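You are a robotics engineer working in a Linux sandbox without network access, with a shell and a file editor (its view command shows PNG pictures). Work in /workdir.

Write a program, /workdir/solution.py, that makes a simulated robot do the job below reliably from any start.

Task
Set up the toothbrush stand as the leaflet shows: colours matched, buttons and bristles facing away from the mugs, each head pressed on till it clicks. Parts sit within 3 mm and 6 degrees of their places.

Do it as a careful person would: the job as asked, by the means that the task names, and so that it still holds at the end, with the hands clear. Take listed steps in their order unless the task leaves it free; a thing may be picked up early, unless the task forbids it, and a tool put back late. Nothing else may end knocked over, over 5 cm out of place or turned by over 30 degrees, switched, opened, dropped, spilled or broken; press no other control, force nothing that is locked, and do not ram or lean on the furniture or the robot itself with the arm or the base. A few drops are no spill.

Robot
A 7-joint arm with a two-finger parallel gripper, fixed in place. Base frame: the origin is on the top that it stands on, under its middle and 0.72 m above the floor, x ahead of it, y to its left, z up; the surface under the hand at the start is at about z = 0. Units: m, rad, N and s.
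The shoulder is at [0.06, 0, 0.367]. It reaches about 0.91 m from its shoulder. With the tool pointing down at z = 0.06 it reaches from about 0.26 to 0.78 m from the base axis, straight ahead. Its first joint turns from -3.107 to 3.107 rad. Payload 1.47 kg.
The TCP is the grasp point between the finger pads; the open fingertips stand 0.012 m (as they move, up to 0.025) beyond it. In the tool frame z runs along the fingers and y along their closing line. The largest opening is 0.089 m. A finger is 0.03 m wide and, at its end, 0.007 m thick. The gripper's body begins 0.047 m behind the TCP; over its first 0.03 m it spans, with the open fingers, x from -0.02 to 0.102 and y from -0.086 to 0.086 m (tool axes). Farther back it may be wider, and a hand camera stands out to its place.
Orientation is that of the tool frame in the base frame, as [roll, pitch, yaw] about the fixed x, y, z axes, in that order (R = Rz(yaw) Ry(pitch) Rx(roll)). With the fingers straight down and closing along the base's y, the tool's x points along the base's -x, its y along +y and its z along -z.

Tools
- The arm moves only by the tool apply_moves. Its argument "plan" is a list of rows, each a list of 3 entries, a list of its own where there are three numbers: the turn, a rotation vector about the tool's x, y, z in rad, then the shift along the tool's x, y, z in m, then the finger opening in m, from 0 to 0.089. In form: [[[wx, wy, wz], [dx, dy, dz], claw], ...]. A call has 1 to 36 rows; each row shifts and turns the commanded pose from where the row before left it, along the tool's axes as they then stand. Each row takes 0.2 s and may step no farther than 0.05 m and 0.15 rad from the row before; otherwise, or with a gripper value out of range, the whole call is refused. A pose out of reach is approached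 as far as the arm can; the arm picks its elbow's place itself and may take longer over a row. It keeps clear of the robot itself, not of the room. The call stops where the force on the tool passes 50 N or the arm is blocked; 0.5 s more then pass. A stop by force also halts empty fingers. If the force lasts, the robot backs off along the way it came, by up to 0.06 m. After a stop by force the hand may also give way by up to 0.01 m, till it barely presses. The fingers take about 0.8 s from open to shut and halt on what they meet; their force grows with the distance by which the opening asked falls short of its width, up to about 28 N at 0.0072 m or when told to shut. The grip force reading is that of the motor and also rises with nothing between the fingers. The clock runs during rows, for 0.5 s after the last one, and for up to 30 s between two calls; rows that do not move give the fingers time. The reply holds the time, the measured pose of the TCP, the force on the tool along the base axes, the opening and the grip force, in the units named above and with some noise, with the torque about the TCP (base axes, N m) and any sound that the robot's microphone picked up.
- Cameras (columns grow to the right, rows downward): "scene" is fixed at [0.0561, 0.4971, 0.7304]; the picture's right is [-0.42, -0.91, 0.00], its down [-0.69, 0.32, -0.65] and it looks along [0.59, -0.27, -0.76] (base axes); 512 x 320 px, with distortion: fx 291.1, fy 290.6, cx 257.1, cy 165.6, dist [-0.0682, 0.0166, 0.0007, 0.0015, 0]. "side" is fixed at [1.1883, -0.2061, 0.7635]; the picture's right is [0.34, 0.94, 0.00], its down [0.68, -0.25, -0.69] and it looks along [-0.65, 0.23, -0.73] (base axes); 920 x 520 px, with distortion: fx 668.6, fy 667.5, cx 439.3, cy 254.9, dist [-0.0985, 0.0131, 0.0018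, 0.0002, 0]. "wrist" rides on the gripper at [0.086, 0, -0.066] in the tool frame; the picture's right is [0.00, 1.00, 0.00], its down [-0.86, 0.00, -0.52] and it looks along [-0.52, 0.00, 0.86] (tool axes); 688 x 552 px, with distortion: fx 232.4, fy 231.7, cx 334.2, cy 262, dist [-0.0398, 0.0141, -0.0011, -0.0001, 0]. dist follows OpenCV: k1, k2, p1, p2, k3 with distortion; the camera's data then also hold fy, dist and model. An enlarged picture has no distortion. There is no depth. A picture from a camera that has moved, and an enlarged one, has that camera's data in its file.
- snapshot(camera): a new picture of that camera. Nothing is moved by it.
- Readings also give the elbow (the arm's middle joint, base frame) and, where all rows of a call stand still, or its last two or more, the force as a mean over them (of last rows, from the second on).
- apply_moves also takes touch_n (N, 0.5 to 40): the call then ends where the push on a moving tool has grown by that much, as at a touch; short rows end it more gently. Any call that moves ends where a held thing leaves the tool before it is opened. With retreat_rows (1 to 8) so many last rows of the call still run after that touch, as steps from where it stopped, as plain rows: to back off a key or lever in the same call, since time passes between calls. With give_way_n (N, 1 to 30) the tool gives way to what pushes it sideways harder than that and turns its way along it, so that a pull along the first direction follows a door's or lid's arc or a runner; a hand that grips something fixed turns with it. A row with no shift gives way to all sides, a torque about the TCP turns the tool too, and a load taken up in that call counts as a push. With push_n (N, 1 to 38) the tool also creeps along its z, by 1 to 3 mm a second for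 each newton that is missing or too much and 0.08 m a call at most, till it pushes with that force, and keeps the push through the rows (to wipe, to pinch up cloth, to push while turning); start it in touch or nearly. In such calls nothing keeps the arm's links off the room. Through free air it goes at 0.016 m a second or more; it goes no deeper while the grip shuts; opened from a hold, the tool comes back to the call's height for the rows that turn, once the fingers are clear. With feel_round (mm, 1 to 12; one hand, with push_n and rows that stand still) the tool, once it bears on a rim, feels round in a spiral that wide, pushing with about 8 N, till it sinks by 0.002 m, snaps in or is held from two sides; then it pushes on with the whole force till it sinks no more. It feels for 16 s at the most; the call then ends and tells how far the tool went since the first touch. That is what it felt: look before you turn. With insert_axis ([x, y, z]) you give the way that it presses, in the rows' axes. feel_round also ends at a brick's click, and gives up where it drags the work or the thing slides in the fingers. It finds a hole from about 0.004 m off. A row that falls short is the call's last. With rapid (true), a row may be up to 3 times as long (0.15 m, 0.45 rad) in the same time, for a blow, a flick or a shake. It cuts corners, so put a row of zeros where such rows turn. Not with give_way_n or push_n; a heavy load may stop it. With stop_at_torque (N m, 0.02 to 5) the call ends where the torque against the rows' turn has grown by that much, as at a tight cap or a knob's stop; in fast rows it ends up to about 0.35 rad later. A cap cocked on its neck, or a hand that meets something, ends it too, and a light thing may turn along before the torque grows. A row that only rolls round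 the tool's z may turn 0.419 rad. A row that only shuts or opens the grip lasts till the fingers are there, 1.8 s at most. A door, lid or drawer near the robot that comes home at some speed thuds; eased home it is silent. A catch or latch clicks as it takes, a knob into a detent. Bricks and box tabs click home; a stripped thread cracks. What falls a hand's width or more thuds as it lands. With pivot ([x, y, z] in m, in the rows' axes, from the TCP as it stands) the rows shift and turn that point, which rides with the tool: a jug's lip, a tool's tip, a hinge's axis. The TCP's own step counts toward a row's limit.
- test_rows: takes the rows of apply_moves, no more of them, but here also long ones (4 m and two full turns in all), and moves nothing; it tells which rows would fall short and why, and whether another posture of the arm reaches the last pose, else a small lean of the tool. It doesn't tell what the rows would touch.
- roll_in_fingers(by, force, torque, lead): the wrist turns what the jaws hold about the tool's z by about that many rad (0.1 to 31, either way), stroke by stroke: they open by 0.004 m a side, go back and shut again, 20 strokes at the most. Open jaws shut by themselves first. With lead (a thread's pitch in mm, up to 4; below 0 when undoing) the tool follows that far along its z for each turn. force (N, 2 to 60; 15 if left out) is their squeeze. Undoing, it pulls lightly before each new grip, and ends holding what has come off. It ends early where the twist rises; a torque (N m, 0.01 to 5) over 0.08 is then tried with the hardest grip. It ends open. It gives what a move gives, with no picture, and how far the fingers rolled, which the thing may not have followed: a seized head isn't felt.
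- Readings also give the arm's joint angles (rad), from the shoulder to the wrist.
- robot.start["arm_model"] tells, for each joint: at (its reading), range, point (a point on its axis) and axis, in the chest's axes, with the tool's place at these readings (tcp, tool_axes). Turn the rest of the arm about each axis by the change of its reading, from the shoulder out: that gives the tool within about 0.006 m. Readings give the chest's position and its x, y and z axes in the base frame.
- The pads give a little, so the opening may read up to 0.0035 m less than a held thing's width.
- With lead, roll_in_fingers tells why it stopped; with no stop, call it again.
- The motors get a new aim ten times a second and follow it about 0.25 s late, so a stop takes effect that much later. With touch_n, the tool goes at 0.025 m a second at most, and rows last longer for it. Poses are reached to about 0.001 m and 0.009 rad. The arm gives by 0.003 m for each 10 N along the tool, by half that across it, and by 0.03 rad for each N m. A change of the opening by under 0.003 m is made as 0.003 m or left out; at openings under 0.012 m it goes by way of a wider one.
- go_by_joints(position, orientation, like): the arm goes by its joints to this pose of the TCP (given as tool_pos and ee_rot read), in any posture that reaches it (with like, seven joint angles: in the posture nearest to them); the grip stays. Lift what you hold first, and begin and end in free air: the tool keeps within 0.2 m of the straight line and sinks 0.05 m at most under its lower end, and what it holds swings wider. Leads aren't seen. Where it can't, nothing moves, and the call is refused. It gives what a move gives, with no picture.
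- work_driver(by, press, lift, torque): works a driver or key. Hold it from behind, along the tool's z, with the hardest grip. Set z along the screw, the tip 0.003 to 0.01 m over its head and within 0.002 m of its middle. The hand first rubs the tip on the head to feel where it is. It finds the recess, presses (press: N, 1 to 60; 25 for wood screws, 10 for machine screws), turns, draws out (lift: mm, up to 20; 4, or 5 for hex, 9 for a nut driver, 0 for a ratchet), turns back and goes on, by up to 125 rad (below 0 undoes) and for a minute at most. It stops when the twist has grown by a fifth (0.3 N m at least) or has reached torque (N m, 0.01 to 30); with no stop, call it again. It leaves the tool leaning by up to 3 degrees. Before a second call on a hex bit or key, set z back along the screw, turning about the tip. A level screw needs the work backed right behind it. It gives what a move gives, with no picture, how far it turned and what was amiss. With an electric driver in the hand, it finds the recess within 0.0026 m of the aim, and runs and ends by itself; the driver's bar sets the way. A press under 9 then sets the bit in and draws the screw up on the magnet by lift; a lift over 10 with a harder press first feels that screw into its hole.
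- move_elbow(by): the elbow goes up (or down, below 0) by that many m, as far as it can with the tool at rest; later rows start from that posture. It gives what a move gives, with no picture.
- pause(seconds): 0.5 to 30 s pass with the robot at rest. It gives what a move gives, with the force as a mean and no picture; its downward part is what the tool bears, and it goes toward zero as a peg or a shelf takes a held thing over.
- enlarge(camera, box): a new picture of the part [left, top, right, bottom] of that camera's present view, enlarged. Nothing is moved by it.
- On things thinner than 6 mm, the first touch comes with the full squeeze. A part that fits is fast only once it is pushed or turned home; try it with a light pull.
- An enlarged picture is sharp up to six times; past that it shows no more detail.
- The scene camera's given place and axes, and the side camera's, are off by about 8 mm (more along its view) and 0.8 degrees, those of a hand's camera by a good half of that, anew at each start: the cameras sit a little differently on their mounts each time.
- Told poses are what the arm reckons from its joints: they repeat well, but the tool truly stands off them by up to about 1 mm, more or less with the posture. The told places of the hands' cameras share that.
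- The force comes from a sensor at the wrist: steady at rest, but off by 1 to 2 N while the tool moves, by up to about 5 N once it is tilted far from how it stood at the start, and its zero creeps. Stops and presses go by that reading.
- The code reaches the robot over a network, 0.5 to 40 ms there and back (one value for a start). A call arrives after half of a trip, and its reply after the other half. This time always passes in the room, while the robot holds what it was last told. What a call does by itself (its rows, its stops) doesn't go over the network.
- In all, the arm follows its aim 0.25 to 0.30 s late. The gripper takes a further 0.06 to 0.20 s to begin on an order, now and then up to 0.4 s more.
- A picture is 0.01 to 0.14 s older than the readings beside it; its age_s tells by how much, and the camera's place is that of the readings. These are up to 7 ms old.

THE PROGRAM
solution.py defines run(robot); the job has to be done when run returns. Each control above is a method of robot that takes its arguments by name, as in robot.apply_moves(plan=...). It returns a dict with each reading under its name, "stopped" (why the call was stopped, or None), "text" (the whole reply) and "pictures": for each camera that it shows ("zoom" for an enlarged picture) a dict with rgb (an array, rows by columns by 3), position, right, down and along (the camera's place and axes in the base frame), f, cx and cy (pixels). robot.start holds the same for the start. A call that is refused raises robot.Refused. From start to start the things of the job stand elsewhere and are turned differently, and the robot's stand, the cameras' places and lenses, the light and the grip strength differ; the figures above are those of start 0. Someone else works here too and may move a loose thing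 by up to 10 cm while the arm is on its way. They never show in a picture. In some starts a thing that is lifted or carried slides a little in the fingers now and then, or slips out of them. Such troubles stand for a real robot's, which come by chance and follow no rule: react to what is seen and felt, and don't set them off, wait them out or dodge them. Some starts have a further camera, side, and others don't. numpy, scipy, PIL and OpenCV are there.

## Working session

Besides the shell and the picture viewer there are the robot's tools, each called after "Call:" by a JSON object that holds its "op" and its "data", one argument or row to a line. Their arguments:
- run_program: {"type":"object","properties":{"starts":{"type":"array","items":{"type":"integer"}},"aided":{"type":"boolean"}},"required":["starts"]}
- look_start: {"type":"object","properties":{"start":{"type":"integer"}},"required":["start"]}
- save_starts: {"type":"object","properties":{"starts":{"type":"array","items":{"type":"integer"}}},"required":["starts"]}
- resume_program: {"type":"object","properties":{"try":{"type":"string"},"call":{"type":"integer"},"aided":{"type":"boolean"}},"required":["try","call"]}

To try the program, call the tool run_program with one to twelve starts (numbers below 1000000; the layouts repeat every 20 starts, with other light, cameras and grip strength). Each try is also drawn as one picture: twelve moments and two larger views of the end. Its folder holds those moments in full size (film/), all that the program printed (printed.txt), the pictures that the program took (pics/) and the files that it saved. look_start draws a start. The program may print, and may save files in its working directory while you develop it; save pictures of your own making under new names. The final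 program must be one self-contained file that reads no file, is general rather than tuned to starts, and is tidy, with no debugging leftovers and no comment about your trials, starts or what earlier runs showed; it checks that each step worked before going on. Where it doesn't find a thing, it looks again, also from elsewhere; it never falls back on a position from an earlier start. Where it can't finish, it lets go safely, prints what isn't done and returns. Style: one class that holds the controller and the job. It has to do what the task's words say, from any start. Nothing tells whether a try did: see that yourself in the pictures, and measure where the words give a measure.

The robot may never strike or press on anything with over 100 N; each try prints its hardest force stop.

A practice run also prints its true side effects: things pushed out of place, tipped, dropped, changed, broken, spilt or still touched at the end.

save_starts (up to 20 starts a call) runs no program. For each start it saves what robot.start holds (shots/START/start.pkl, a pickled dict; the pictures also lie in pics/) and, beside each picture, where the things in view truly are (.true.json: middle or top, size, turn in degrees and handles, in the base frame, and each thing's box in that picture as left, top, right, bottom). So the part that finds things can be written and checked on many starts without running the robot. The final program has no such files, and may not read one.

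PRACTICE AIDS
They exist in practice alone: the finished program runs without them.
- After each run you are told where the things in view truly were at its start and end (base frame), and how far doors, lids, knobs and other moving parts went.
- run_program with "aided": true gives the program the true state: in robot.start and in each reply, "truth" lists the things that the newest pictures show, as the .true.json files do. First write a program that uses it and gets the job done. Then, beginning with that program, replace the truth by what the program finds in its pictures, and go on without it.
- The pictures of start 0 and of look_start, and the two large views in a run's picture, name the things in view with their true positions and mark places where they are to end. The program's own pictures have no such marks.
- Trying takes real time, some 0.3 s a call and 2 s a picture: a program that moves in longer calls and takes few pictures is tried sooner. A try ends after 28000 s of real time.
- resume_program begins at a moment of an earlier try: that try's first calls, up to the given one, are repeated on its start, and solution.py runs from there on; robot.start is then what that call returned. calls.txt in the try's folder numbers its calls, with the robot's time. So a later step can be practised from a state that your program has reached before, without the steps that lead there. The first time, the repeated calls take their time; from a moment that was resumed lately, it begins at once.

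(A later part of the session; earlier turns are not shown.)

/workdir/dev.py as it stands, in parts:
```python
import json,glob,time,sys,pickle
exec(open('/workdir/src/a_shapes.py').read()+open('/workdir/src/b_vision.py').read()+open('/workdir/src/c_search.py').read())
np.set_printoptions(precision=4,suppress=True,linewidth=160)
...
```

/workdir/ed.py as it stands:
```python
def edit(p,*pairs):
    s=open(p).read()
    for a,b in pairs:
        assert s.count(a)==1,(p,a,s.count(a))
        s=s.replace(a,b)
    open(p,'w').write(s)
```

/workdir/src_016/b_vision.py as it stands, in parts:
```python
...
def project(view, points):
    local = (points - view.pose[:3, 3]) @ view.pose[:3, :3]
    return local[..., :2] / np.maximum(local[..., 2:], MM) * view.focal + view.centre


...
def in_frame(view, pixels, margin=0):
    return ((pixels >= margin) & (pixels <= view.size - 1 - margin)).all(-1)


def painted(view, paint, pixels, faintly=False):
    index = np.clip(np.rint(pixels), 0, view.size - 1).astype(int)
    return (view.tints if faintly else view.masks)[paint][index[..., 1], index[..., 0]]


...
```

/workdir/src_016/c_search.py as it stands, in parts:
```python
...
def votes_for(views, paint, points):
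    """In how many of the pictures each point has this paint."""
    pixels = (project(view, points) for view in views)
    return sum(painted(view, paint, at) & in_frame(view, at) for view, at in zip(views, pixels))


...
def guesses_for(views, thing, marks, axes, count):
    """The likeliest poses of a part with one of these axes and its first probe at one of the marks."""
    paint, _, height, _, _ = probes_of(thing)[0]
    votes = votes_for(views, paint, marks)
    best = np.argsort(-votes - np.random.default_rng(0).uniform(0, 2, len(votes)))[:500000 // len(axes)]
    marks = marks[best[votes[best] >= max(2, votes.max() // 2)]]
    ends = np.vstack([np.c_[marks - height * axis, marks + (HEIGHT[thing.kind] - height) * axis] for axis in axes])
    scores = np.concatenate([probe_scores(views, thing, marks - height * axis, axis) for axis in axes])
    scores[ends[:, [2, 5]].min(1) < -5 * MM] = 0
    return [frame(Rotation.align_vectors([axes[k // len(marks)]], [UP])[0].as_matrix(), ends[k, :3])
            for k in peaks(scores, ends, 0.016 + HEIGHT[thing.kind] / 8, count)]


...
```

```bash
cd /workdir && cat src/g_job.py
```

```text
    # Taking a part

    def check_round(self):
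        """Look whether the parts in view are still in their places."""
        view = self.look()
        for thing in self.others(self.stand, self.held):
            others = self.others(thing)
            if is_gone(view, thing, others) and quality([self.close_up(thing)], thing, others) < 0.6:
                self.forget(thing)
                raise Setback(f"the {thing.name} is not where it was")

    def sight(self, thing, closely):
        """Fit a part that is to be taken to an enlarged picture; False if it was far from where it was thought."""
        before, others, sigma = thing.pose, self.others(thing), self.freedom(thing)
        view = self.close_up(thing)
        if closely or sigma is FALLEN:
            score = fit([view], thing, 0.3 * sigma * [1, 1, 1, 1, 1, thing.kind in ("tube", "handle")], others)
        else:
            score = fit_freely([view], thing, sigma, others)
        spin = yaw_of(inverse(before) @ thing.pose)
        thing.pose = thing.pose @ upright(0, 0, 0, wrap(spin, PERIOD[thing.kind]) - spin)
        dbg('sight', thing.name, round(score, 2), show(thing.pose), dbg_diff(thing.pose, before)); dbg_draw(view, [thing], others, 'sight')  #DBG
        if score < 0.8:
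            thing.pose = before
        if score < (0.25 if closely else 0.6):
            thing.failed += [self.tool] * (sigma is FALLEN)
            self.forget(thing, mistaken=True)
            raise Setback(f"the {thing.name} is not where it was")
        return is_near(before, thing.pose, 5 * MM, 6 * DEG)

    @staticmethod
    def above(thing, tool):
        """The tool pose raised till the fingertips are well over the part."""
        tips = carry(tool, [(x, 0, 0.026) for x in (-0.015, 0.015)])[:, 2].min()
        return raised(tool, max(0.045, skin(thing)[:, 2].max() + 0.02 - tips))

    def approach(self, plan):
        """Go above the part and look; False if it stands otherwise than the plan took it to."""
        thing = plan.thing
        self.grip, hover = plan.width + 16 * MM, self.above(thing, thing.pose @ plan.grasp)
        self.travel(hover)
        if not self.just_looked:
            self.check_round()
        self.just_looked = False
        self.move(hover, step=0.02)
        return self.sight(thing, closely=False)

    def grasp(self, plan):
        """Lower the open fingers round the part and close them."""
        thing = plan.thing
        self.grip, tool = plan.width + 16 * MM, thing.pose @ plan.grasp
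        self.move(self.above(thing, tool))
        if self.move(tool, step=4 * MM, touch_n=5) and self.tool[2, 3] > tool[2, 3] + 2.5 * MM:
            thing.failed.append(tool)
            raise Setback(f"the hand met something on its way down to the {thing.name}")
        least = self.tool[2, 3] + MM if self.reply["stopped"] else 0
        self.sight(thing, closely=True)
        tool = thing.pose @ plan.grasp
        tool = raised(tool, max(0, least - tool[2, 3]))
        if least or not is_near(self.tool, tool, MM, 2 * DEG):
            self.move(tool, step=2 * MM)
        self.set_grip(0)
        if not self.holds() or abs(self.opening - plan.width) > max(5 * MM, plan.width / 4):
            thing.failed.append(tool)
            self.set_grip(plan.width + 16 * MM)
            raise Setback(f"the fingers did not close on the {thing.name} as they should")
        self.held, self.in_hand = thing, inverse(self.tool) @ thing.pose
        if thing.kind == "tube":
            thing.shape = squashed(thing.shape, self.in_hand[1, :3], 0.87)

    def pick(self, plan):
        thing = plan.thing
        self.grasp(plan)
        lift = 0.035 if thing.kind == "head" else 0.022 + ENTRY[thing.kind] * bool(thing.seat)
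        thing.seat, thing.clicked = None, False
        self.move(raised(self.tool, lift), step=6 * MM)
        self.see_load()

    def see_load(self):
        """Measure how the held part sits in the fingers; it may have slid or swung."""
        thing, known = self.held, self.tool @ self.in_hand
        thing.pose = known
        view, others = self.close_up(thing), self.others(thing)
        about = self.tool @ frame(None, (0, 0, fingertip(self.opening) - 8 * MM))
        sigma = np.array(IN_HAND[thing.kind]) * [MM, MM, MM, DEG, DEG, DEG]
        first = fit([view], thing, sigma, others, about, reach=(4 if thing.kind == "tube" else 2) * MM)
        best, best_pose = first, thing.pose if first > 0.7 else known
        for slide, swing in product((0, 4, 8, *range(14, 60, 7)), (0, -6, 6, -13, 13)):
            if best > 1.2 or slide * MM > HEIGHT[thing.kind] * 0.6:
                break
            thing.pose = raised(twisted(known, np.array([0, 0, 0, 0, swing * DEG, 0]), about), -slide * MM)
            score = fit([view], thing, sigma, others, about)
            if score > max(best, first + 0.2, 0.9):
                best, best_pose = score, thing.pose
        thing.pose = best_pose
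        dbg('load', thing.name, round(first, 2), round(best, 2), show(thing.pose), 'change', dbg_diff(inverse(self.tool) @ thing.pose, self.in_hand)); dbg_draw(view, [thing], others, 'load')  #DBG
        if best < 0.5:
            raise Setback(f"the {thing.name} is not seen as it should be in the fingers")
        self.in_hand = inverse(self.tool) @ thing.pose

    # Setting it down

    def see_seat(self, thing, seat):
        """Fit what takes the part to an enlarged picture."""
        self.stand.pose, thing.pose = self.surveyed, self.tool @ self.in_hand
        if thing.kind in ("ring", "head"):
            target, pose = self.part("handle", seat), self.seat_pose("handle", seat)
            target.pose = pose @ upright(0, 0, 0, yaw_of(target.pose) - yaw_of(pose))
            view = self.look(skin(target)[skin_of("handle", seat)[:, 2] > 0.05])
        else:
            target = self.stand
            view = self.look(skin(target)[np.linalg.norm(skin(target) - thing.pose[:3, 3], axis=1) < 0.13])
        before = target.pose
        score = fit([view], target, STEADY, self.others(target), reach=2.5 * MM)
        dbg('seat', target.name, round(score, 2), show(target.pose), 'change', dbg_diff(target.pose, before)); dbg_draw(view, [target], self.others(target), 'seat')  #DBG
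        if score < 0.9:
            target.pose = before
            if target is not self.stand:
                self.judge(target, view)
                if not self.is_in_seat(target):
                    target.done = False
                    raise Setback(f"the {target.name} leans in its socket")
            elif score < 0.3:
                self.doubtful = True
                raise Setback("the stand is not where it was")

    def goal_of(self, plan):
        """Where the part is to stand, by the latest fit of its seat."""
        if not plan.seat:
            return plan.goal
        pose = self.seat_pose(plan.thing.kind, plan.seat)
        return pose @ upright(0, 0, 0, yaw_of(plan.goal) - yaw_of(pose))

    def follow_load(self, plan):
        """See the load, and make sure that the hand still has room at the goal."""
        self.see_load()
        thing, grasp = plan.thing, inverse(self.in_hand)
        if plan.seat and not self.placing(thing, grasp, plan.width, [(plan.seat, self.goal_of(plan))]):
            raise Setback(f"the {thing.name} has slid too far in the fingers")

    def put(self, plan):
        """Bring the held part to its goal, feel that it is down, and let go."""
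        thing, entry = plan.thing, ENTRY[plan.thing.kind] * bool(plan.seat)
        threaded = plan.seat and thing.kind in ("ring", "head")

        def tool(height):
            return raised(self.goal_of(plan), height) @ inverse(self.in_hand)

        def gap():
            return (self.tool @ self.in_hand)[2, 3] - self.goal_of(plan)[2, 3]

        self.travel(tool(entry + 0.022))
        self.follow_load(plan)
        for nudge in np.array([(0, 0), (0, 0), (1, 0), (-1, 0), (0, 1), (0, -1), (2, 0), (-2, 0)]) * MM:
            self.move(raised(self.tool, max(0, entry + 6 * MM - gap())), raised(tool(0), max(gap(), entry + 6 * MM)),
                      tool(entry + 6 * MM), step=8 * MM)
            if plan.seat:
                self.see_seat(thing, plan.seat)
            self.follow_load(plan)
            aside = self.tool[:3, :2] @ nudge * [1, 1, 0]
            self.move(shifted(tool(entry + 3 * MM), aside), step=2 * MM)
            met = self.move(shifted(tool(entry - 1.5 * MM), aside), step=MM, touch_n=4)
            dbg('entry', dbg_diff(self.tool, tool(entry)))  #DBG
            if not met:
                self.move(shifted(tool(-3 * MM), aside), step=MM, touch_n=6 if threaded else 4)
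            dbg('down', dbg_diff(self.tool, tool(0)))  #DBG
            if plan.seat and thing.kind == "head" and gap() < entry - 2 * MM:
                self.push(thing, shifted(tool(0), aside), 10, until=4 * MM)
            if gap() > 1.5 * MM:
                self.see_load()
            if not plan.seat or thing.clicked or gap() < (entry - 7 * MM if threaded else 2.5 * MM):
                break
        else:
            thing.failed.append(self.tool)
            raise Setback(f"the {thing.name} does not go in")
        self.let_go()
        thing.seat = plan.seat
        self.settle(thing)
        self.move(self.above(thing, self.tool), step=0.01)

    def let_go(self):
        """Open the fingers wider than all of the part that they will pass on their way up."""
        thing, self.held = self.held, None
        thing.pose, thing.shape = self.tool @ self.in_hand, shape_of(thing.kind, thing.colour)
        passed = skin(thing)[:, 2] > lowest(hand_shape(round(self.opening, 3))[:2], self.tool)
        width = 2 * abs(skin(thing, self.in_hand)[passed, 1]).max(initial=self.opening / 2)
        self.set_grip(width + (16 if thing.kind == "head" else 9) * MM)

    def stroke(self, tool, by):
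        """A short vertical move that also brings the hand, which gives under load, back to the line of `tool`."""
        self.move(raised(tool, self.tool[2, 3] - tool[2, 3] + by), step=2 * MM, touch_n=20)
        dbg('stroke', self.force - self.unloaded, dbg_diff(self.tool, tool))  #DBG
        return self.force[2] - self.unloaded[2]

    def push(self, head, tool, most, until, ease=True):
        """Push a head down till it clicks, the force reaches `most` or the hand is within `until` of `tool`."""
        force = self.force[2] - self.unloaded[2]
        while force < most and self.tool[2, 3] > tool[2, 3] + until:
            force = self.stroke(tool, -2.5 * MM)
            if "snap" in self.reply["text"] or "click" in self.reply["text"]:
                head.clicked = True
                break
        if ease:
            self.ease(tool)

    def ease(self, tool):
        for _ in range(10):
            force = self.force[2] - self.unloaded[2]
            if force < 4:
                break
            self.stroke(tool, min(4 * MM, 0.5 * MM * force))
        self.stroke(tool, 0)

    # Finishing it

    def judge(self, thing, view):
        """Fit a part that is in its seat to an enlarged picture."""
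        others, seat, found = self.others(thing), self.seat_pose(thing.kind, thing.seat), []
        home, *rest = poses_in_seat(thing.kind, seat @ upright(0, 0, 0, yaw_of(thing.pose) - yaw_of(seat)))
        likely = [home, raised(home, thing.pose[2, 3] - home[2, 3]), thing.pose]
        sigma = SEATED * [1, 1, 1, 1, 1, thing.kind not in ROUND]
        for starts in (likely, rest):
            for thing.pose in starts:
                found.append((fit([view], thing, sigma, others, reach=3 * MM) - 0.04 * min(len(found), 3), thing.pose))
            score, thing.pose = max(found, key=lambda entry: entry[0])
            if score > 1:
                break
        else:
            best, turned = thing.pose, fit_freely([view], thing, SEATED, others) - 0.15
            score, thing.pose = (turned, thing.pose) if turned > max(score, 0.95) else (score, best)
        dbg('placed', thing.name, [round(f[0], 2) for f in found], round(score, 2), show(thing.pose), dbg_diff(thing.pose, seat)); dbg_draw(view, [thing], others, 'placed')  #DBG
        if score < 0.7:
            self.forget(thing, mistaken=True)
            raise Setback(f"the {thing.name} did not stay in its place")

    def is_in_seat(self, thing):
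        if not thing.seat:
            return False
        miss = inverse(self.seat_pose(thing.kind, thing.seat)) @ thing.pose
        if thing.kind == "head":
            return miss[2, 3] < ENTRY["head"] - 7 * MM
        middle = UP * HEIGHT[thing.kind] / 2
        return np.linalg.norm(carry(miss, middle) - middle) < 2.8 * MM and tilt_of(miss) < 4 * DEG

    def misturn(self, thing):
        return 0 if thing.kind in ROUND else wrap(yaw_of(thing.pose) - yaw_of(self.stand.pose), PERIOD[thing.kind])

    def twist(self, plan, target):
        """Turn a part in its seat, or a handle by its head; a head turns alone where it presses its handle down."""
        thing = plan.thing
        self.grasp(plan)
        tool, axis = self.tool, frame(None, thing.pose[:3, 3])
        angle = wrap(self.wrist_turn(tool) + self.misturn(target)) - self.wrist_turn(tool)
        if target is not thing:
            angle = np.clip(self.misturn(target), -25 * DEG, 25 * DEG)
            target.pose = target.pose @ upright(0, 0, 0, -angle)
            self.move(raised(tool, 1.5 * MM))
        elif thing.kind == "head":
            self.push(thing, tool, 10, until=-6 * MM, ease=False)
        rise = self.tool[2, 3] - tool[2, 3]
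        self.move(*(twisted(tool, np.r_[0, 0, rise, -UP * angle * share], axis) for share in np.linspace(0.2, 1, 5)))
        self.ease(twisted(tool, np.r_[0, 0, 0, -UP * angle], axis))
        self.let_go()
        self.move(self.above(thing, self.tool), step=0.01)

    def press(self, head):
        """Press a head home with the shut fingertips on its top."""
        seat = self.seat_pose("head", head.seat)
        top = carry(seat, UP * HEIGHT["head"])
        headings = np.arange(0, 360, 30) * DEG
        tools = [frame(pointing(yaw_of(seat) + heading, 0), top + UP * (fingertip(0) + MM)) for heading in headings]
        costs = self.reach_costs(tools, 0.04)[0] + np.cos(headings) ** 2 + [
            0.1 * abs(self.wrist_turn(tool) - self.wrist_turn(self.tool)) for tool in tools]
        tool, gap = tools[np.argmin(costs)], head.pose[2, 3] - seat[2, 3]
        self.grip = 0
        self.travel(raised(tool, gap + 0.015))
        self.move(raised(tool, gap + 5 * MM), step=5 * MM)
        if not self.move(raised(tool, -3 * MM), step=MM, touch_n=3):
            self.forget(head)
            raise Setback("the head is not on its handle")
        self.push(head, tool, 43, until=-4 * MM)
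        head.pose = raised(head.pose, self.tool[2, 3] - tool[2, 3] - gap)
        head.clicked |= self.tool[2, 3] - tool[2, 3] < 2 * MM
        self.move(raised(self.tool, 0.01), step=4 * MM)
        self.grip = 0.04
        self.move(raised(self.tool, 0.015))

    def finish(self, plan):
        """From above a part in its seat: look, then turn or press it till it is right."""
        thing = plan.thing
        for allowed in np.array([2.2, 2.5, 3, 3.5, 4]) * DEG:
            self.judge(thing, self.close_up(thing))
            if not self.is_in_seat(thing):
                return
            askew = [part for part in self.beneath(thing, thing.seat) if thing.clicked and abs(self.misturn(part)) > 5 * DEG]
            if abs(self.misturn(thing)) > (4.2 * DEG if thing.clicked else allowed):
                askew.insert(0, thing)
            if askew and np.linalg.norm(turn_between(self.tool, thing.pose @ plan.grasp)) > 20 * DEG:
                return
            if askew:
                self.twist(plan, askew[0])
            elif thing.kind == "head" and not thing.clicked:
                self.press(thing)
            else:
                thing.done = True
                dbg('RESULT', thing.name, thing.seat)  #DBG
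                return

    # The job

    def carry_out(self, plan):
        thing = plan.thing
        dbg('PLAN', thing.name, plan.seat, round(plan.cost, 1), dbg_grasp(plan.grasp), show(plan.goal))  #DBG
        thing.tries += 1
        if not self.approach(plan):
            return
        if not self.is_in_seat(thing):
            self.pick(plan)
            self.put(plan)
        if thing.seat:
            self.finish(plan)
        else:
            self.sight(thing, closely=False)

    def free_hand(self, at_once):
        """Stand what the hand holds on a free spot, or `at_once` on what is under it, and go straight up."""
        thing = self.held
        if thing and not self.holds():
            self.let_go()
            self.forget(thing)
            self.robot.pause(seconds=3)
        elif thing and thing.seat:
            self.let_go()
        elif thing:
            thing.pose = self.tool @ self.in_hand
            goals = self.goals_aside(thing, tilt_of(thing.pose) * is_lying(thing))
            if plan := not at_once and self.placing(thing, inverse(self.in_hand), self.opening, goals):
                self.move(raised(self.tool, ENTRY[thing.kind] + 0.04), step=4 * MM)
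                self.travel(raised(plan.goal @ plan.grasp, 0.06))
            self.move(raised(self.tool, -0.25), step=2 * MM, touch_n=4)
            self.let_go()
            self.forget(thing)
        self.raise_elbow()
        self.move(raised(self.tool, np.clip(0.3 - self.tool[2, 3], 0, 0.1)), step=0.01)

    def work(self):
        """Make move after move till a last look over everything shows nothing left to do."""
        setbacks, checked = 0, False
        while setbacks < 6:
            try:
                if setbacks:
                    self.free_hand(at_once=setbacks > 1)
                if self.doubtful or self.lost():
                    self.look_over()
                    self.doubtful, self.just_looked = False, True
                setbacks = 0
                if plan := self.next_plan():
                    checked = False
                    self.carry_out(plan)
                elif checked:
                    return
                else:
                    checked = self.doubtful = True
            except Setback as setback:
                print(setback)
                dbg('SETBACK', setback)  #DBG
                setbacks += 1
        raise RuntimeError("too many setbacks in a row")

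    def run(self):
        try:
            self.survey()
            self.work()
        except (RuntimeError, Setback, self.robot.Refused) as error:
            print(f"Stopping: {error}")
            with suppress(Setback, self.robot.Refused):
                self.free_hand(at_once=True)
        left = [thing.name for thing in self.things if not thing.done] if self.things else ["all of it"]
        print(f"Not done: {', '.join(left)}" if left else "The stand is set up.")
```

```bash
cd /workdir && cat sr.py sb.py dry.py t22.py t25.py; ls runs | tail -40
```

```text
from rp import *
def tour_views(run,n):
    S=states(run); ns=[k for k in sorted(S) if k<=n][::-1]; out=[]; last=None
    for k in ns:
        if last is not None and last-k>2: break
        last=k
        if 'wrist' in S[k]['file']: out.append(k)
        if len(out)==6: break
    return [state(run,k)[1] for k in out[::-1]]
def colours(run):
    return tuple(re.findall(r'search (\w+) mug',open(f'runs/{run}/log.txt').read())[:4])
def job_at(run,n):
    S=states(run); k=min(k for k in S if k>n); j,_=state(run,k); j.stand=new_thing('stand',colours(run),j.stand.pose); j.held=None
    return j
if __name__=='__main__':
    run,n,name=sys.argv[1],int(sys.argv[2]),sys.argv[3]
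    views=tour_views(run,n); j=job_at(run,n); print([v.n for v in views])
    t=next(t for t in j.things if t.name==name and (t.pose is None or name!='head'))
    QUIET[0]=None; t.pose=None; t.seat=None; t0=time.time(); j.search(t,views); print(time.time()-t0)
    tile([overlay(v,[t] if t.pose is not None else [],j.others(t)) for v in views],3,w=560)
from sr import *
def cases():
    seen=set(); out=[]
    for d in sorted(glob.glob('runs/015_start*')):
        run=d[5:]; L=open(d+'/log.txt').read().splitlines(); lastsearch={}
        for l in L:
            m=re.match(r'\[\d+\|c(\d+)\] (.*)',l)
            if not m: continue
            n=int(m[1])
            if n>900: break
            if m[2].startswith('still there') or m[2].startswith('cal'): tourend=n
            t=re.match(r'truth (.*?) (\[.*\]) (\S+) (\S+)',m[2])
            if t:
                c=np.array(eval(t[2])); w=t[1].split()
                name='tube' if 'toothpaste' in t[1] else 'head' if 'head' in t[1] else w[0]+' '+('mug' if 'mug' in t[1] else 'handle' if 'handle' in t[1] else 'ring' if 'ring' in t[1] else '?')
                key=(run,name,tuple((c/0.02).round()))
                if key not in seen and c[2]>-0.02 and '?' not in name: seen.add(key); out.append((run,tourend,n,name,c,float(t[4])))
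    return out
if __name__=='__main__':
    C=cases(); print(len(C)); part=int(sys.argv[1]); only=sys.argv[2:] 
    for i,(run,n0,n,name,c,tilt) in enumerate(C):
        if (only and str(i) not in only) or (not only and i%2!=part): continue
        try: views=tour_views(run,n0); j=job_at(run,n)
        except ValueError: continue
        cand=[t for t in j.things if t.name==name]
        t=min(cand,key=lambda t:0.03 if t.pose is None else np.linalg.norm(skin(t).mean(0)-c))
        t.pose=None; t.seat=None; t0=time.time(); QUIET[0]=None if only else True; j.search(t,views)
        err=None if t.pose is None else np.linalg.norm(carry(t.pose,UP*HEIGHT[t.kind]/2)-c)*1e3
        print(i,run,n0,name,c,tilt,'MISS' if err is None else f"{'BAD' if err>10 else 'ok'} err {err:.0f} tilt {tilt_of(t.pose)/DEG:.0f} q {quality(views,t,j.others(t)):.2f}",f'{time.time()-t0:.1f}s',flush=True)
        if only: tile([overlay(v,[t] if t.pose is not None else [],j.others(t)) for v in views],3,w=560)
from rp import *
np.set_printoptions(precision=2,suppress=True,linewidth=160)
L=pickle.load(open('layouts.pkl','rb'))
def job(s):
    r=SimpleNamespace(start=pickle.load(open(f'shots/{s}/start.pkl','rb')))
    j=ToothbrushStand(r); st,things=L[s]
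    j.stand=new_thing('stand',COLOURS,st); j.surveyed=st; j.things=[new_thing(*t) for t in things]
    j.clutter=carry(st,[(x,0.21+z*0.5,z-0.026) for x in np.arange(-0.26,0.2,0.012) for z in np.arange(0,0.29,0.012)])
    j.clutter=np.vstack([j.clutter,[t.pose[:3,3]+UP*z for t in j.things if t.kind=='head' for z in (.005,.015)]])
    j.floor=j.floor_between(np.array([t.pose[:2,3] for t in j.others()]))
    j.tool=j.viewpoint(st[:3,3],0,0,0.35)
    return j
def play(j,verbose=False,most=40):
    out=[]
    for _ in range(most):
        t1=time.time(); p=j.next_plan(); dt=time.time()-t1
        if not p: break
        t=p.thing; g=t.pose@p.grasp; t.tries+=1; kind=t.kind
        lean=-np.arcsin(p.grasp[2,0]); msg=f'{t.kind[:2]}{(t.colour or p.seat or "-")[0]}{"" if p.seat else " ASIDE"} c{p.cost:.1f} l{lean:.1f} h{(np.arctan2(p.grasp[1,1],p.grasp[0,1])/DEG-90)%360:.0f}'+(f' {dt:.0f}s' if dt>8 else '')
        if is_lying(t): msg+=f' L pick {-np.arcsin(g[2,0]):.1f} put {-np.arcsin((p.goal@p.grasp)[2,0]):.1f} tilt {tilt_of(p.goal)/DEG:.0f}'
        j.grip=j.opening=p.width+.016
        h=j.above(t,g); r=j.route(h); msg+='' if r else ' !ROUTE1'
        j.held=t; j.in_hand=inverse(p.grasp); j.opening=p.width; j.grip=0; t.seat=None
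        j.tool=raised(g,0.035 if kind=='head' else 0.022); h=raised(p.goal@p.grasp,ENTRY[kind]*bool(p.seat)+0.022); r=j.route(h); msg+='' if r else ' !ROUTE2'
        if r and verbose: msg+=f' top{max(x[2,3] for x in r)-h[2,3]:.2f}'
        j.held=None; t.pose=p.goal; t.done=bool(p.seat); t.seat=p.seat; j.tool=j.above(t,p.goal@p.grasp)
        if not p.seat and kind=='ring' and tilt_of(t.pose)<0.8: t.pose=upright(*t.pose[:2,3],j.mat)
        if verbose or p.cost>1.5 or '!' in msg or not p.seat or dt>8: out.append(msg)
    left=[(t.name,t.pose[:2,3].round(2).tolist()) for t in j.things if not t.done]
    if left: out.append(f'!!LEFT {left}')
    return out
if __name__=='__main__':
  for s in map(int,sys.argv[1:]):
    j=job(s); t0=time.time(); out=play(j,len(sys.argv)==2)
    print(s,f'{time.time()-t0:.0f}s',' | '.join(out),flush=True)
# rescue plans for lying parts
from dry import *
import sys
rng=np.random.default_rng(int(sys.argv[1]))
for trial in range(int(sys.argv[2])):
    s=int(rng.integers(20)); j=job(s); kind=ORDER[trial%5]
    for t in j.things:
        if ORDER.index(t.kind)<ORDER.index(kind):
            t.seat=j.seats(t)[0]; t.pose=j.seat_pose(t.kind,t.seat); t.done=True
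    t=[x for x in j.things if x.kind==kind][0]
    for _ in range(200):
        spot=j.floor[rng.integers(len(j.floor))]; yaw=rng.uniform(0,6.28)
        ax=turn(UP*yaw)@turn([np.pi/2+{'mug':0.055,'head':0.03}.get(kind,0),0,0])@turn(UP*(rng.uniform(0,6.28) if kind!='tube' else 0))
        rest=frame(ax,-ax@UP*HEIGHT[kind]/2); rest=raised(rest,-lowest(t.shape,rest)); pose=shifted(rest,spot)
        if distance_to(t.shape,carry(inverse(pose),j.obstacles(t)))>0.004: break
    t.pose=pose
    for x in j.things:
        if x is not t and not x.done: x.tries=0
    t0=time.time(); out=play(j,True,most=3)
    print(s,kind,'at r %.2f'%np.hypot(*spot[:2]),'axis-az %.0f'%(wrap(np.arctan2(*pose[1::-1,2])-j.azimuth(pose))/DEG),f'{time.time()-t0:.0f}s',' | '.join(o for o in out if 'LEFT' not in o)[:260],flush=True)
from dry import *
from sr import job_at, tour_views
def real(run,n,s,name=None):
    j0=job(s); j=job_at(run,n)
    j0.stand,j0.surveyed,j0.things=j.stand,j.stand.pose,j.things
    st=j.stand.pose
    j0.clutter=carry(st,[(x,0.21+z*0.5,z-0.026) for x in np.arange(-0.26,0.2,0.012) for z in np.arange(0,0.29,0.012)])
    return j0
for run,n,s in (('015_start305',426,5),('015_start317',181,17),('015_start307',313,7)):
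    j=real(run,n,s)
    if s==7: t=j.part('tube',None); j.search(t,tour_views(run,n))
    for t in j.things:
        if t.pose is not None and not t.seat and (is_lying(t) or t.pose[2,3]>0.012): print(t.name, show(inverse(j.stand.pose)@t.pose))
    t0=time.time(); print(run,' | '.join(play(j,True,most=4))[:400],time.time()-t0,flush=True)
011_start5
011_start6
011_start7
011_start8
012_start1
013_start100
013_start102
014_start201
014_start203
014_start204
014_start205
014_start206
014_start207
014_start208
014_start209
014_start210
014_start212
014_start218
015_start300
015_start302
015_start305
015_start307
015_start311
015_start313
015_start314
015_start315
015_start317
015_start319
016_start402
016_start403
016_start404
016_start411
016_start412
016_start413
016_start414
016_start415
016_start416
016_start417
016_start418
016_start419
```

```bash
cd /workdir && cp -r src src_017pre && python - <<'E'
from ed import edit
edit('src/c_search.py',
('''    """In how many of the pictures each point has this paint."""
    pixels = (project(view, points) for view in views)
    return sum(painted(view, paint, at) & in_frame(view, at) for view, at in zip(views, pixels))
''','''    """For each point that has this paint in two pictures or more, about the share of those that show it so."""
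    votes, seen = np.zeros((2, len(points)))
    for view in views:
        pixels = project(view, points)
        inside = in_frame(view, pixels)
        votes += painted(view, paint, pixels) & inside
        seen += inside
    return votes / (seen + 1) * (votes > 1)
'''),
('''    best = np.argsort(-votes - np.random.default_rng(0).uniform(0, 2, len(votes)))[:500000 // len(axes)]
    marks = marks[best[votes[best] >= max(2, votes.max() // 2)]]
''','''    marks, votes = marks[votes > 0.35], votes[votes > 0.35]
    marks = marks[np.argsort(-votes - np.random.default_rng(0).uniform(0, 0.35, len(votes)))[:500000 // len(axes)]]
'''))
E
cat rp.py | head -40; python build.py; timeout 300 python sr.py 016_start413 70 "green mug"
```

```text
import json,glob,time,sys,pickle,os,re,functools
_src=''.join(open(f).read()+'\n' for f in sorted(glob.glob('/workdir/src/[a-z]_*.py')))
exec(compile(_src,'src','exec'))
np.set_printoptions(precision=4,suppress=True,linewidth=170)
QUIET=[True]
def dbg(*a):
    if not QUIET[0]: print(*a)
def dbg2(*a):
    if QUIET[0] is None: print('  .',*a)
def dbg_draw(*a,**k): pass
def dbg_view(*a): pass
def dbg_reply(*a): pass
def dbg_diff(a,b): return f"d{((a[:3,3]-b[:3,3])*1e3).round(1).tolist()} r{(turn_between(b,a)/DEG).round(1).tolist()}"
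def dbg_grasp(g): return f"lean {-np.arcsin(g[2,0]):.1f} heading {(np.arctan2(g[1,1],g[0,1])/DEG-90)%360:.0f}"
def show(p): return 'None' if p is None else f"({p[0,3]*1e3:.1f},{p[1,3]*1e3:.1f},{p[2,3]*1e3:.1f}) yaw {yaw_of(p)/DEG:.1f} tilt {tilt_of(p)/DEG:.1f}"
@functools.lru_cache(None)
def states(run):
    out={}; f=open(f'/workdir/runs/{run}/states.pkl','rb')
    files=[x for x in sorted(glob.glob(f'/workdir/runs/{run}/pics/*.png'),key=lambda x:int(os.path.basename(x).split('_')[0])) if '/000_' not in x]
    while True:
        try: r=pickle.load(f)
        except EOFError: break
        if r['k']<len(files): r['file']=files[r['k']]; out[r['n']]=r
    return out
def loadpic(f):
    d=json.load(open(f[:-3]+'json')); d['rgb']=cv2.imread(f)[:,:,::-1].copy(); return d
@functools.lru_cache(None)
def white_run(run): return white_of(cv2.imread(f'/workdir/runs/{run}/pics/000_wrist.png')[:,:,::-1])
def state(run,n):
    r=states(run)[n]; j=ToothbrushStand.__new__(ToothbrushStand)
    j.tool,j.mount,j.correction,j.white,j.opening,j.in_hand=r['tool'],r['mount'],r['cor'],white_run(run),r['opening'],r['in_hand']
    j.mat=8*MM; j.grip=0; j.reply={'gripper_force':28,'stopped':None}; j.clutter=np.empty((0,3))
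    j.stand=new_thing('stand',COLOURS,r['stand']); j.things=[]
    for k,c,p,s,d in r['things']:
        t=new_thing(k,c,p); t.seat,t.done=s,d; j.things.append(t)
    j.surveyed=r['stand']; j.mistaken=[]; j.floor=np.empty((0,3)); j.held=None if r['held'] is None else j.things[r['held']]
    v=make_view(loadpic(r['file']),j.white); v.pose=v.told@j.correction; v.n=n
    v.hand=[SimpleNamespace(pose=j.tool,shape=hand_shape(round(j.opening,3)))]
    j.look=lambda at=None: v
    return j,v
[56, 59, 61, 64, 67, 70]
  .    cand green mug None 0.42 (741.6,-381.7,8.0) yaw -0.0 tilt 0.0
  .    cand green mug None 0.6 (762.2,-361.0,8.0) yaw -0.0 tilt 0.0
  .    cand green mug None 0.23 (749.0,-309.9,8.0) yaw -0.0 tilt 0.0
  .    cand green mug green 0.53 (413.9,-115.1,29.2) yaw 135.2 tilt 3.1
  .    cand green mug None 0.42 (766.6,-311.6,44.9) yaw -16.2 tilt 106.8
  .    cand green mug None 0.4 (745.2,-354.7,18.7) yaw -20.3 tilt 102.3
  .    cand green mug None 0.39 (449.4,-109.4,24.2) yaw -1.1 tilt 109.0
  .    cand green mug None 0.37 (435.9,-80.1,38.6) yaw -7.5 tilt 123.1
  .    cand green mug None 0.14 (752.0,-323.5,6.8) yaw 1.7 tilt 77.1
  .    cand green mug None 0.19 (738.4,-318.3,5.1) yaw 7.1 tilt 85.6
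search green mug None 0.75 None
4.2890050411224365
```

View /workdir/v/o.png

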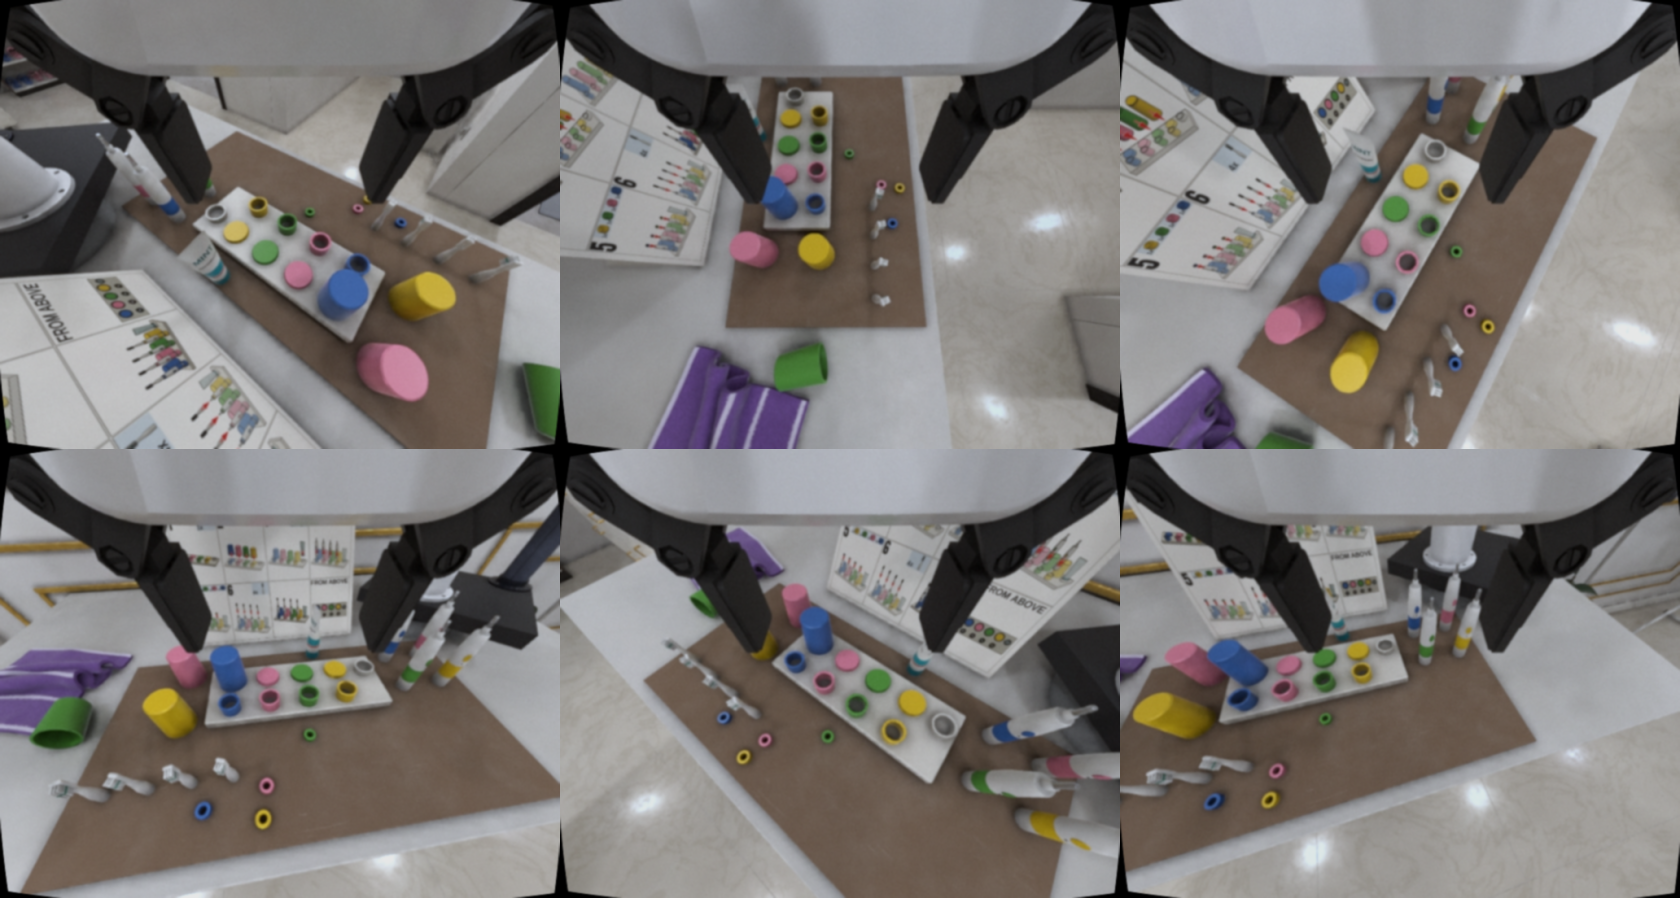

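```bash
cd /workdir && sed -n 40,80p rp.py; tail -30 runs/016_start413/printed.txt; ls runs/016_start413; grep -n "search\|SETBACK" runs/016_start413/log.txt | cut -c1-150 | tail -12
```

```text
    return j,v
def loglines(run,word):
    for l in open(f'/workdir/runs/{run}/log.txt'):
        m=re.match(r'\[\d+\|c(\d+)\] '+word+r' (.*)',l)
        if m: yield int(m[1]),m[2]
def rgb_of(view): return (cv2.cvtColor(view.lab,cv2.COLOR_Lab2BGR)*255).clip(0,255).astype(np.uint8)
def overlay(view,things,others=(),flip=True,text='',im=None,col=(0,0,255)):
    im=rgb_of(view) if im is None else im
    for t in things:
        l=outline(view,t,[o for o in others if o is not t],count=150)
        for p in l.pixels: cv2.circle(im,tuple(np.round(p*16).astype(int)),10,col,-1,cv2.LINE_AA,4)
    im=im[::-1,::-1].copy() if flip else im
    if text: cv2.putText(im,text,(4,22),0,0.8,(0,255,255),2)
    return im
def tile(ims,cols,out='v/o.png',w=None):
    if w: ims=[cv2.resize(i,(w,int(i.shape[0]*w/i.shape[1])),interpolation=cv2.INTER_AREA) for i in ims]
    H=max(i.shape[0] for i in ims); W=max(i.shape[1] for i in ims); ims=[np.pad(i,((0,H-i.shape[0]),(0,W-i.shape[1]),(0,0))) for i in ims]
    while len(ims)%cols: ims.append(np.zeros_like(ims[0]))
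    cv2.imwrite(out,np.vstack([np.hstack(ims[i:i+cols]) for i in range(0,len(ims),cols)]))
the green mug slipped out of the fingers
Not done: green mug
calls.txt
d023.jpg
d026.jpg
d029.jpg
d031.jpg
d033.jpg
d034.jpg
d040.jpg
d044.jpg
d047.jpg
d051.jpg
d073.jpg
d076.jpg
d079.jpg
d081.jpg
d083.jpg
d084.jpg
d090.jpg
d109.jpg
d112.jpg
d115.jpg
d117.jpg
d119.jpg
d120.jpg
d126.jpg
d145.jpg
d148.jpg
d152.jpg
d154.jpg
d156.jpg
d157.jpg
d163.jpg
d183.jpg
d186.jpg
d189.jpg
d191.jpg
d193.jpg
d194.jpg
d200.jpg
d204.jpg
d207.jpg
d210.jpg
d212.jpg
d214.jpg
d215.jpg
d221.jpg
d225.jpg
d228.jpg
d231.jpg
d233.jpg
d235.jpg
d236.jpg
d242.jpg
d246.jpg
d249.jpg
d253.jpg
d255.jpg
d257.jpg
d258.jpg
d264.jpg
d268.jpg
d271.jpg
d274.jpg
d276.jpg
d278.jpg
d279.jpg
d285.jpg
d289.jpg
d292.jpg
d296.jpg
d298.jpg
d300.jpg
d301.jpg
d307.jpg
d311.jpg
d314.jpg
d318.jpg
d320.jpg
d322.jpg
d323.jpg
d329.jpg
d333.jpg
d336.jpg
d340.jpg
d342.jpg
d344.jpg
d345.jpg
d351.jpg
d355.jpg
d358.jpg
d362.jpg
d364.jpg
d366.jpg
d367.jpg
d371.jpg
d380.jpg
d400.jpg
d404.jpg
d407.jpg
d411.jpg
d413.jpg
d415.jpg
d416.jpg
d420.jpg
d427.jpg
d430.jpg
d441.jpg
d458.jpg
d462.jpg
d465.jpg
d468.jpg
d470.jpg
d472.jpg
d473.jpg
d477.jpg
d487.jpg
d510.jpg
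d514.jpg
d517.jpg
d521.jpg
d523.jpg
d525.jpg
d526.jpg
d530.jpg
d538.jpg
d558.jpg
film
film.png
log.txt
pics
printed.txt
solution.py
states.pkl
50:[29|c19] search yellow ring None 1.81 (649.6,-13.0,8.0) yaw -0.0 tilt 0.0
52:[29|c19] search tube None 1.52 (336.3,-139.1,8.0) yaw 52.5 tilt 0.0
56:[29|c19] search head None 1.52 (638.1,-83.0,8.0) yaw 119.2 tilt 0.0
60:[29|c19] search head None 1.46 (680.6,-125.1,8.0) yaw 149.6 tilt 0.0
64:[29|c19] search head None 1.37 (723.1,-167.4,8.0) yaw 121.0 tilt 0.0
74:[29|c19] search head None 1.1 (765.3,-209.6,8.0) yaw 155.6 tilt 0.0
111:[106|c52] SETBACK the green mug slipped out of the fingers
147:[138|c70] search green mug None 0.75 None
205:[197|c106] search green mug None 0.75 None
263:[258|c142] search green mug None 0.75 None
323:[325|c180] search green mug None 0.75 None
855:[953|c574] search green mug None 0.75 None
```

```bash
cd /workdir && grep -n "PLAN\|SETBACK\|study\|search\|detour\|elbow" runs/016_start414/log.txt | sed -n 18,70p | cut -c1-190; cat runs/016_start414/printed.txt
```

```text
139:[83|c35] search pink handle None 0.75 None
149:[83|c35] search head None 0.75 None
159:[83|c35] search head None 0.75 None
169:[83|c35] search head None 0.75 None
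170:[83|c35] PLAN blue mug blue 0.0 lean -0.0 heading 45 (516.2,-142.9,26.0) yaw 15.2 tilt 0.0
217:[166|c71] search pink handle None 1.27 (188.3,129.6,8.0) yaw 151.2 tilt 0.0
227:[166|c71] search head None 0.75 None
237:[166|c71] search head None 0.75 None
247:[166|c71] search head None 0.75 None
257:[166|c71] search head None 0.75 None
258:[166|c71] PLAN pink mug pink 0.0 lean -0.0 heading 75 (466.6,-93.6,26.0) yaw 30.2 tilt 0.0
269:[214|c81] SETBACK the pink mug slipped out of the fingers
301:[243|c99] search pink mug None 0.92 (498.1,-89.3,41.7) yaw -5.6 tilt 120.5
306:[264|c107] study pink mug 0.73 (495.9,-90.1,33.4) yaw -0.3 tilt 126.8 lowest -0.028084370101668005
316:[264|c107] search head None 0.82 (680.4,-55.7,8.0) yaw 148.3 tilt 0.0
326:[264|c107] search head None 0.75 None
336:[264|c107] search head None 0.75 None
346:[264|c107] search head None 0.75 None
347:[264|c107] PLAN yellow mug yellow 0.1 lean 0.1 heading 90 (367.2,5.0,26.0) yaw 60.2 tilt 0.0
402:[342|c143] search head None 0.82 (680.3,-55.4,8.0) yaw 148.8 tilt 0.0
412:[342|c143] search head None 0.9 (637.6,-13.2,8.0) yaw 118.8 tilt 0.0
422:[342|c143] search head None 0.75 None
432:[342|c143] search head None 0.75 None
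433:[342|c143] PLAN green mug green 0.1 lean 0.1 heading 45 (416.9,-44.3,26.0) yaw 75.2 tilt 0.0
457:[405|c163] PLAN tube cup 0.2 lean -0.0 heading 180 (331.0,51.0,25.7) yaw 135.3 tilt 0.0
481:[452|c185] SETBACK the tube did not stay in its place
513:[483|c203] search tube cup 0.75 (330.0,51.3,25.6) yaw 134.5 tilt 0.5
523:[483|c203] search head None 1.05 (603.6,-434.9,6.8) yaw 1.8 tilt 82.9
529:[517|c212] study head 0.35 (600.2,-432.4,4.9) yaw 20.9 tilt 88.1 lowest -0.005091501236292649
539:[517|c212] search head None 0.75 (603.6,-434.9,6.8) yaw 1.8 tilt 82.9
545:[548|c221] study head 0.3 (600.7,-433.6,-2.0) yaw 19.1 tilt 75.0 lowest -0.008810169285082077
555:[548|c221] search head None 0.75 None
565:[548|c221] search head None 0.75 None
566:[548|c221] PLAN tube cup 0.3 lean -0.1 heading 180 (330.9,50.7,26.0) yaw 135.2 tilt 0.0
571:[581|c225] SETBACK the tube is not where it was
601:[613|c243] search tube None 0.75 None
611:[613|c243] search head None 0.75 None
621:[613|c243] search head None 0.75 None
631:[613|c243] search head None 0.75 None
641:[613|c243] search head None 0.75 None
642:[613|c243] PLAN yellow handle yellow 0.1 lean 0.1 heading 80 (412.9,51.1,26.0) yaw 135.2 tilt 0.0
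694:[704|c280] search tube None 0.75 None
704:[704|c280] search head None 0.75 None
714:[704|c280] search head None 0.75 None
724:[704|c280] search head None 0.75 None
734:[704|c280] search head None 0.75 None
735:[704|c280] PLAN green handle green 0.2 lean 0.1 heading 60 (462.8,1.7,26.0) yaw 135.2 tilt 0.0
787:[794|c317] search tube None 0.75 None
797:[794|c317] search head None 0.75 None
807:[794|c317] search head None 0.75 None
817:[794|c317] search head None 0.75 None
827:[794|c317] search head None 0.75 None
828:[794|c317] PLAN pink handle pink 0.5 lean 0.3 heading 70 (512.4,-47.5,26.0) yaw 135.2 tilt 0.0
the pink mug slipped out of the fingers
the tube did not stay in its place
the tube is not where it was
no clear way for the hand
the move was stopped: stopped in row 3: the force on the tool passed its limit at 57 N (the readings are from after the stop); the commanded pose is now the measured one
Not done: tube, head, head, head, head
```

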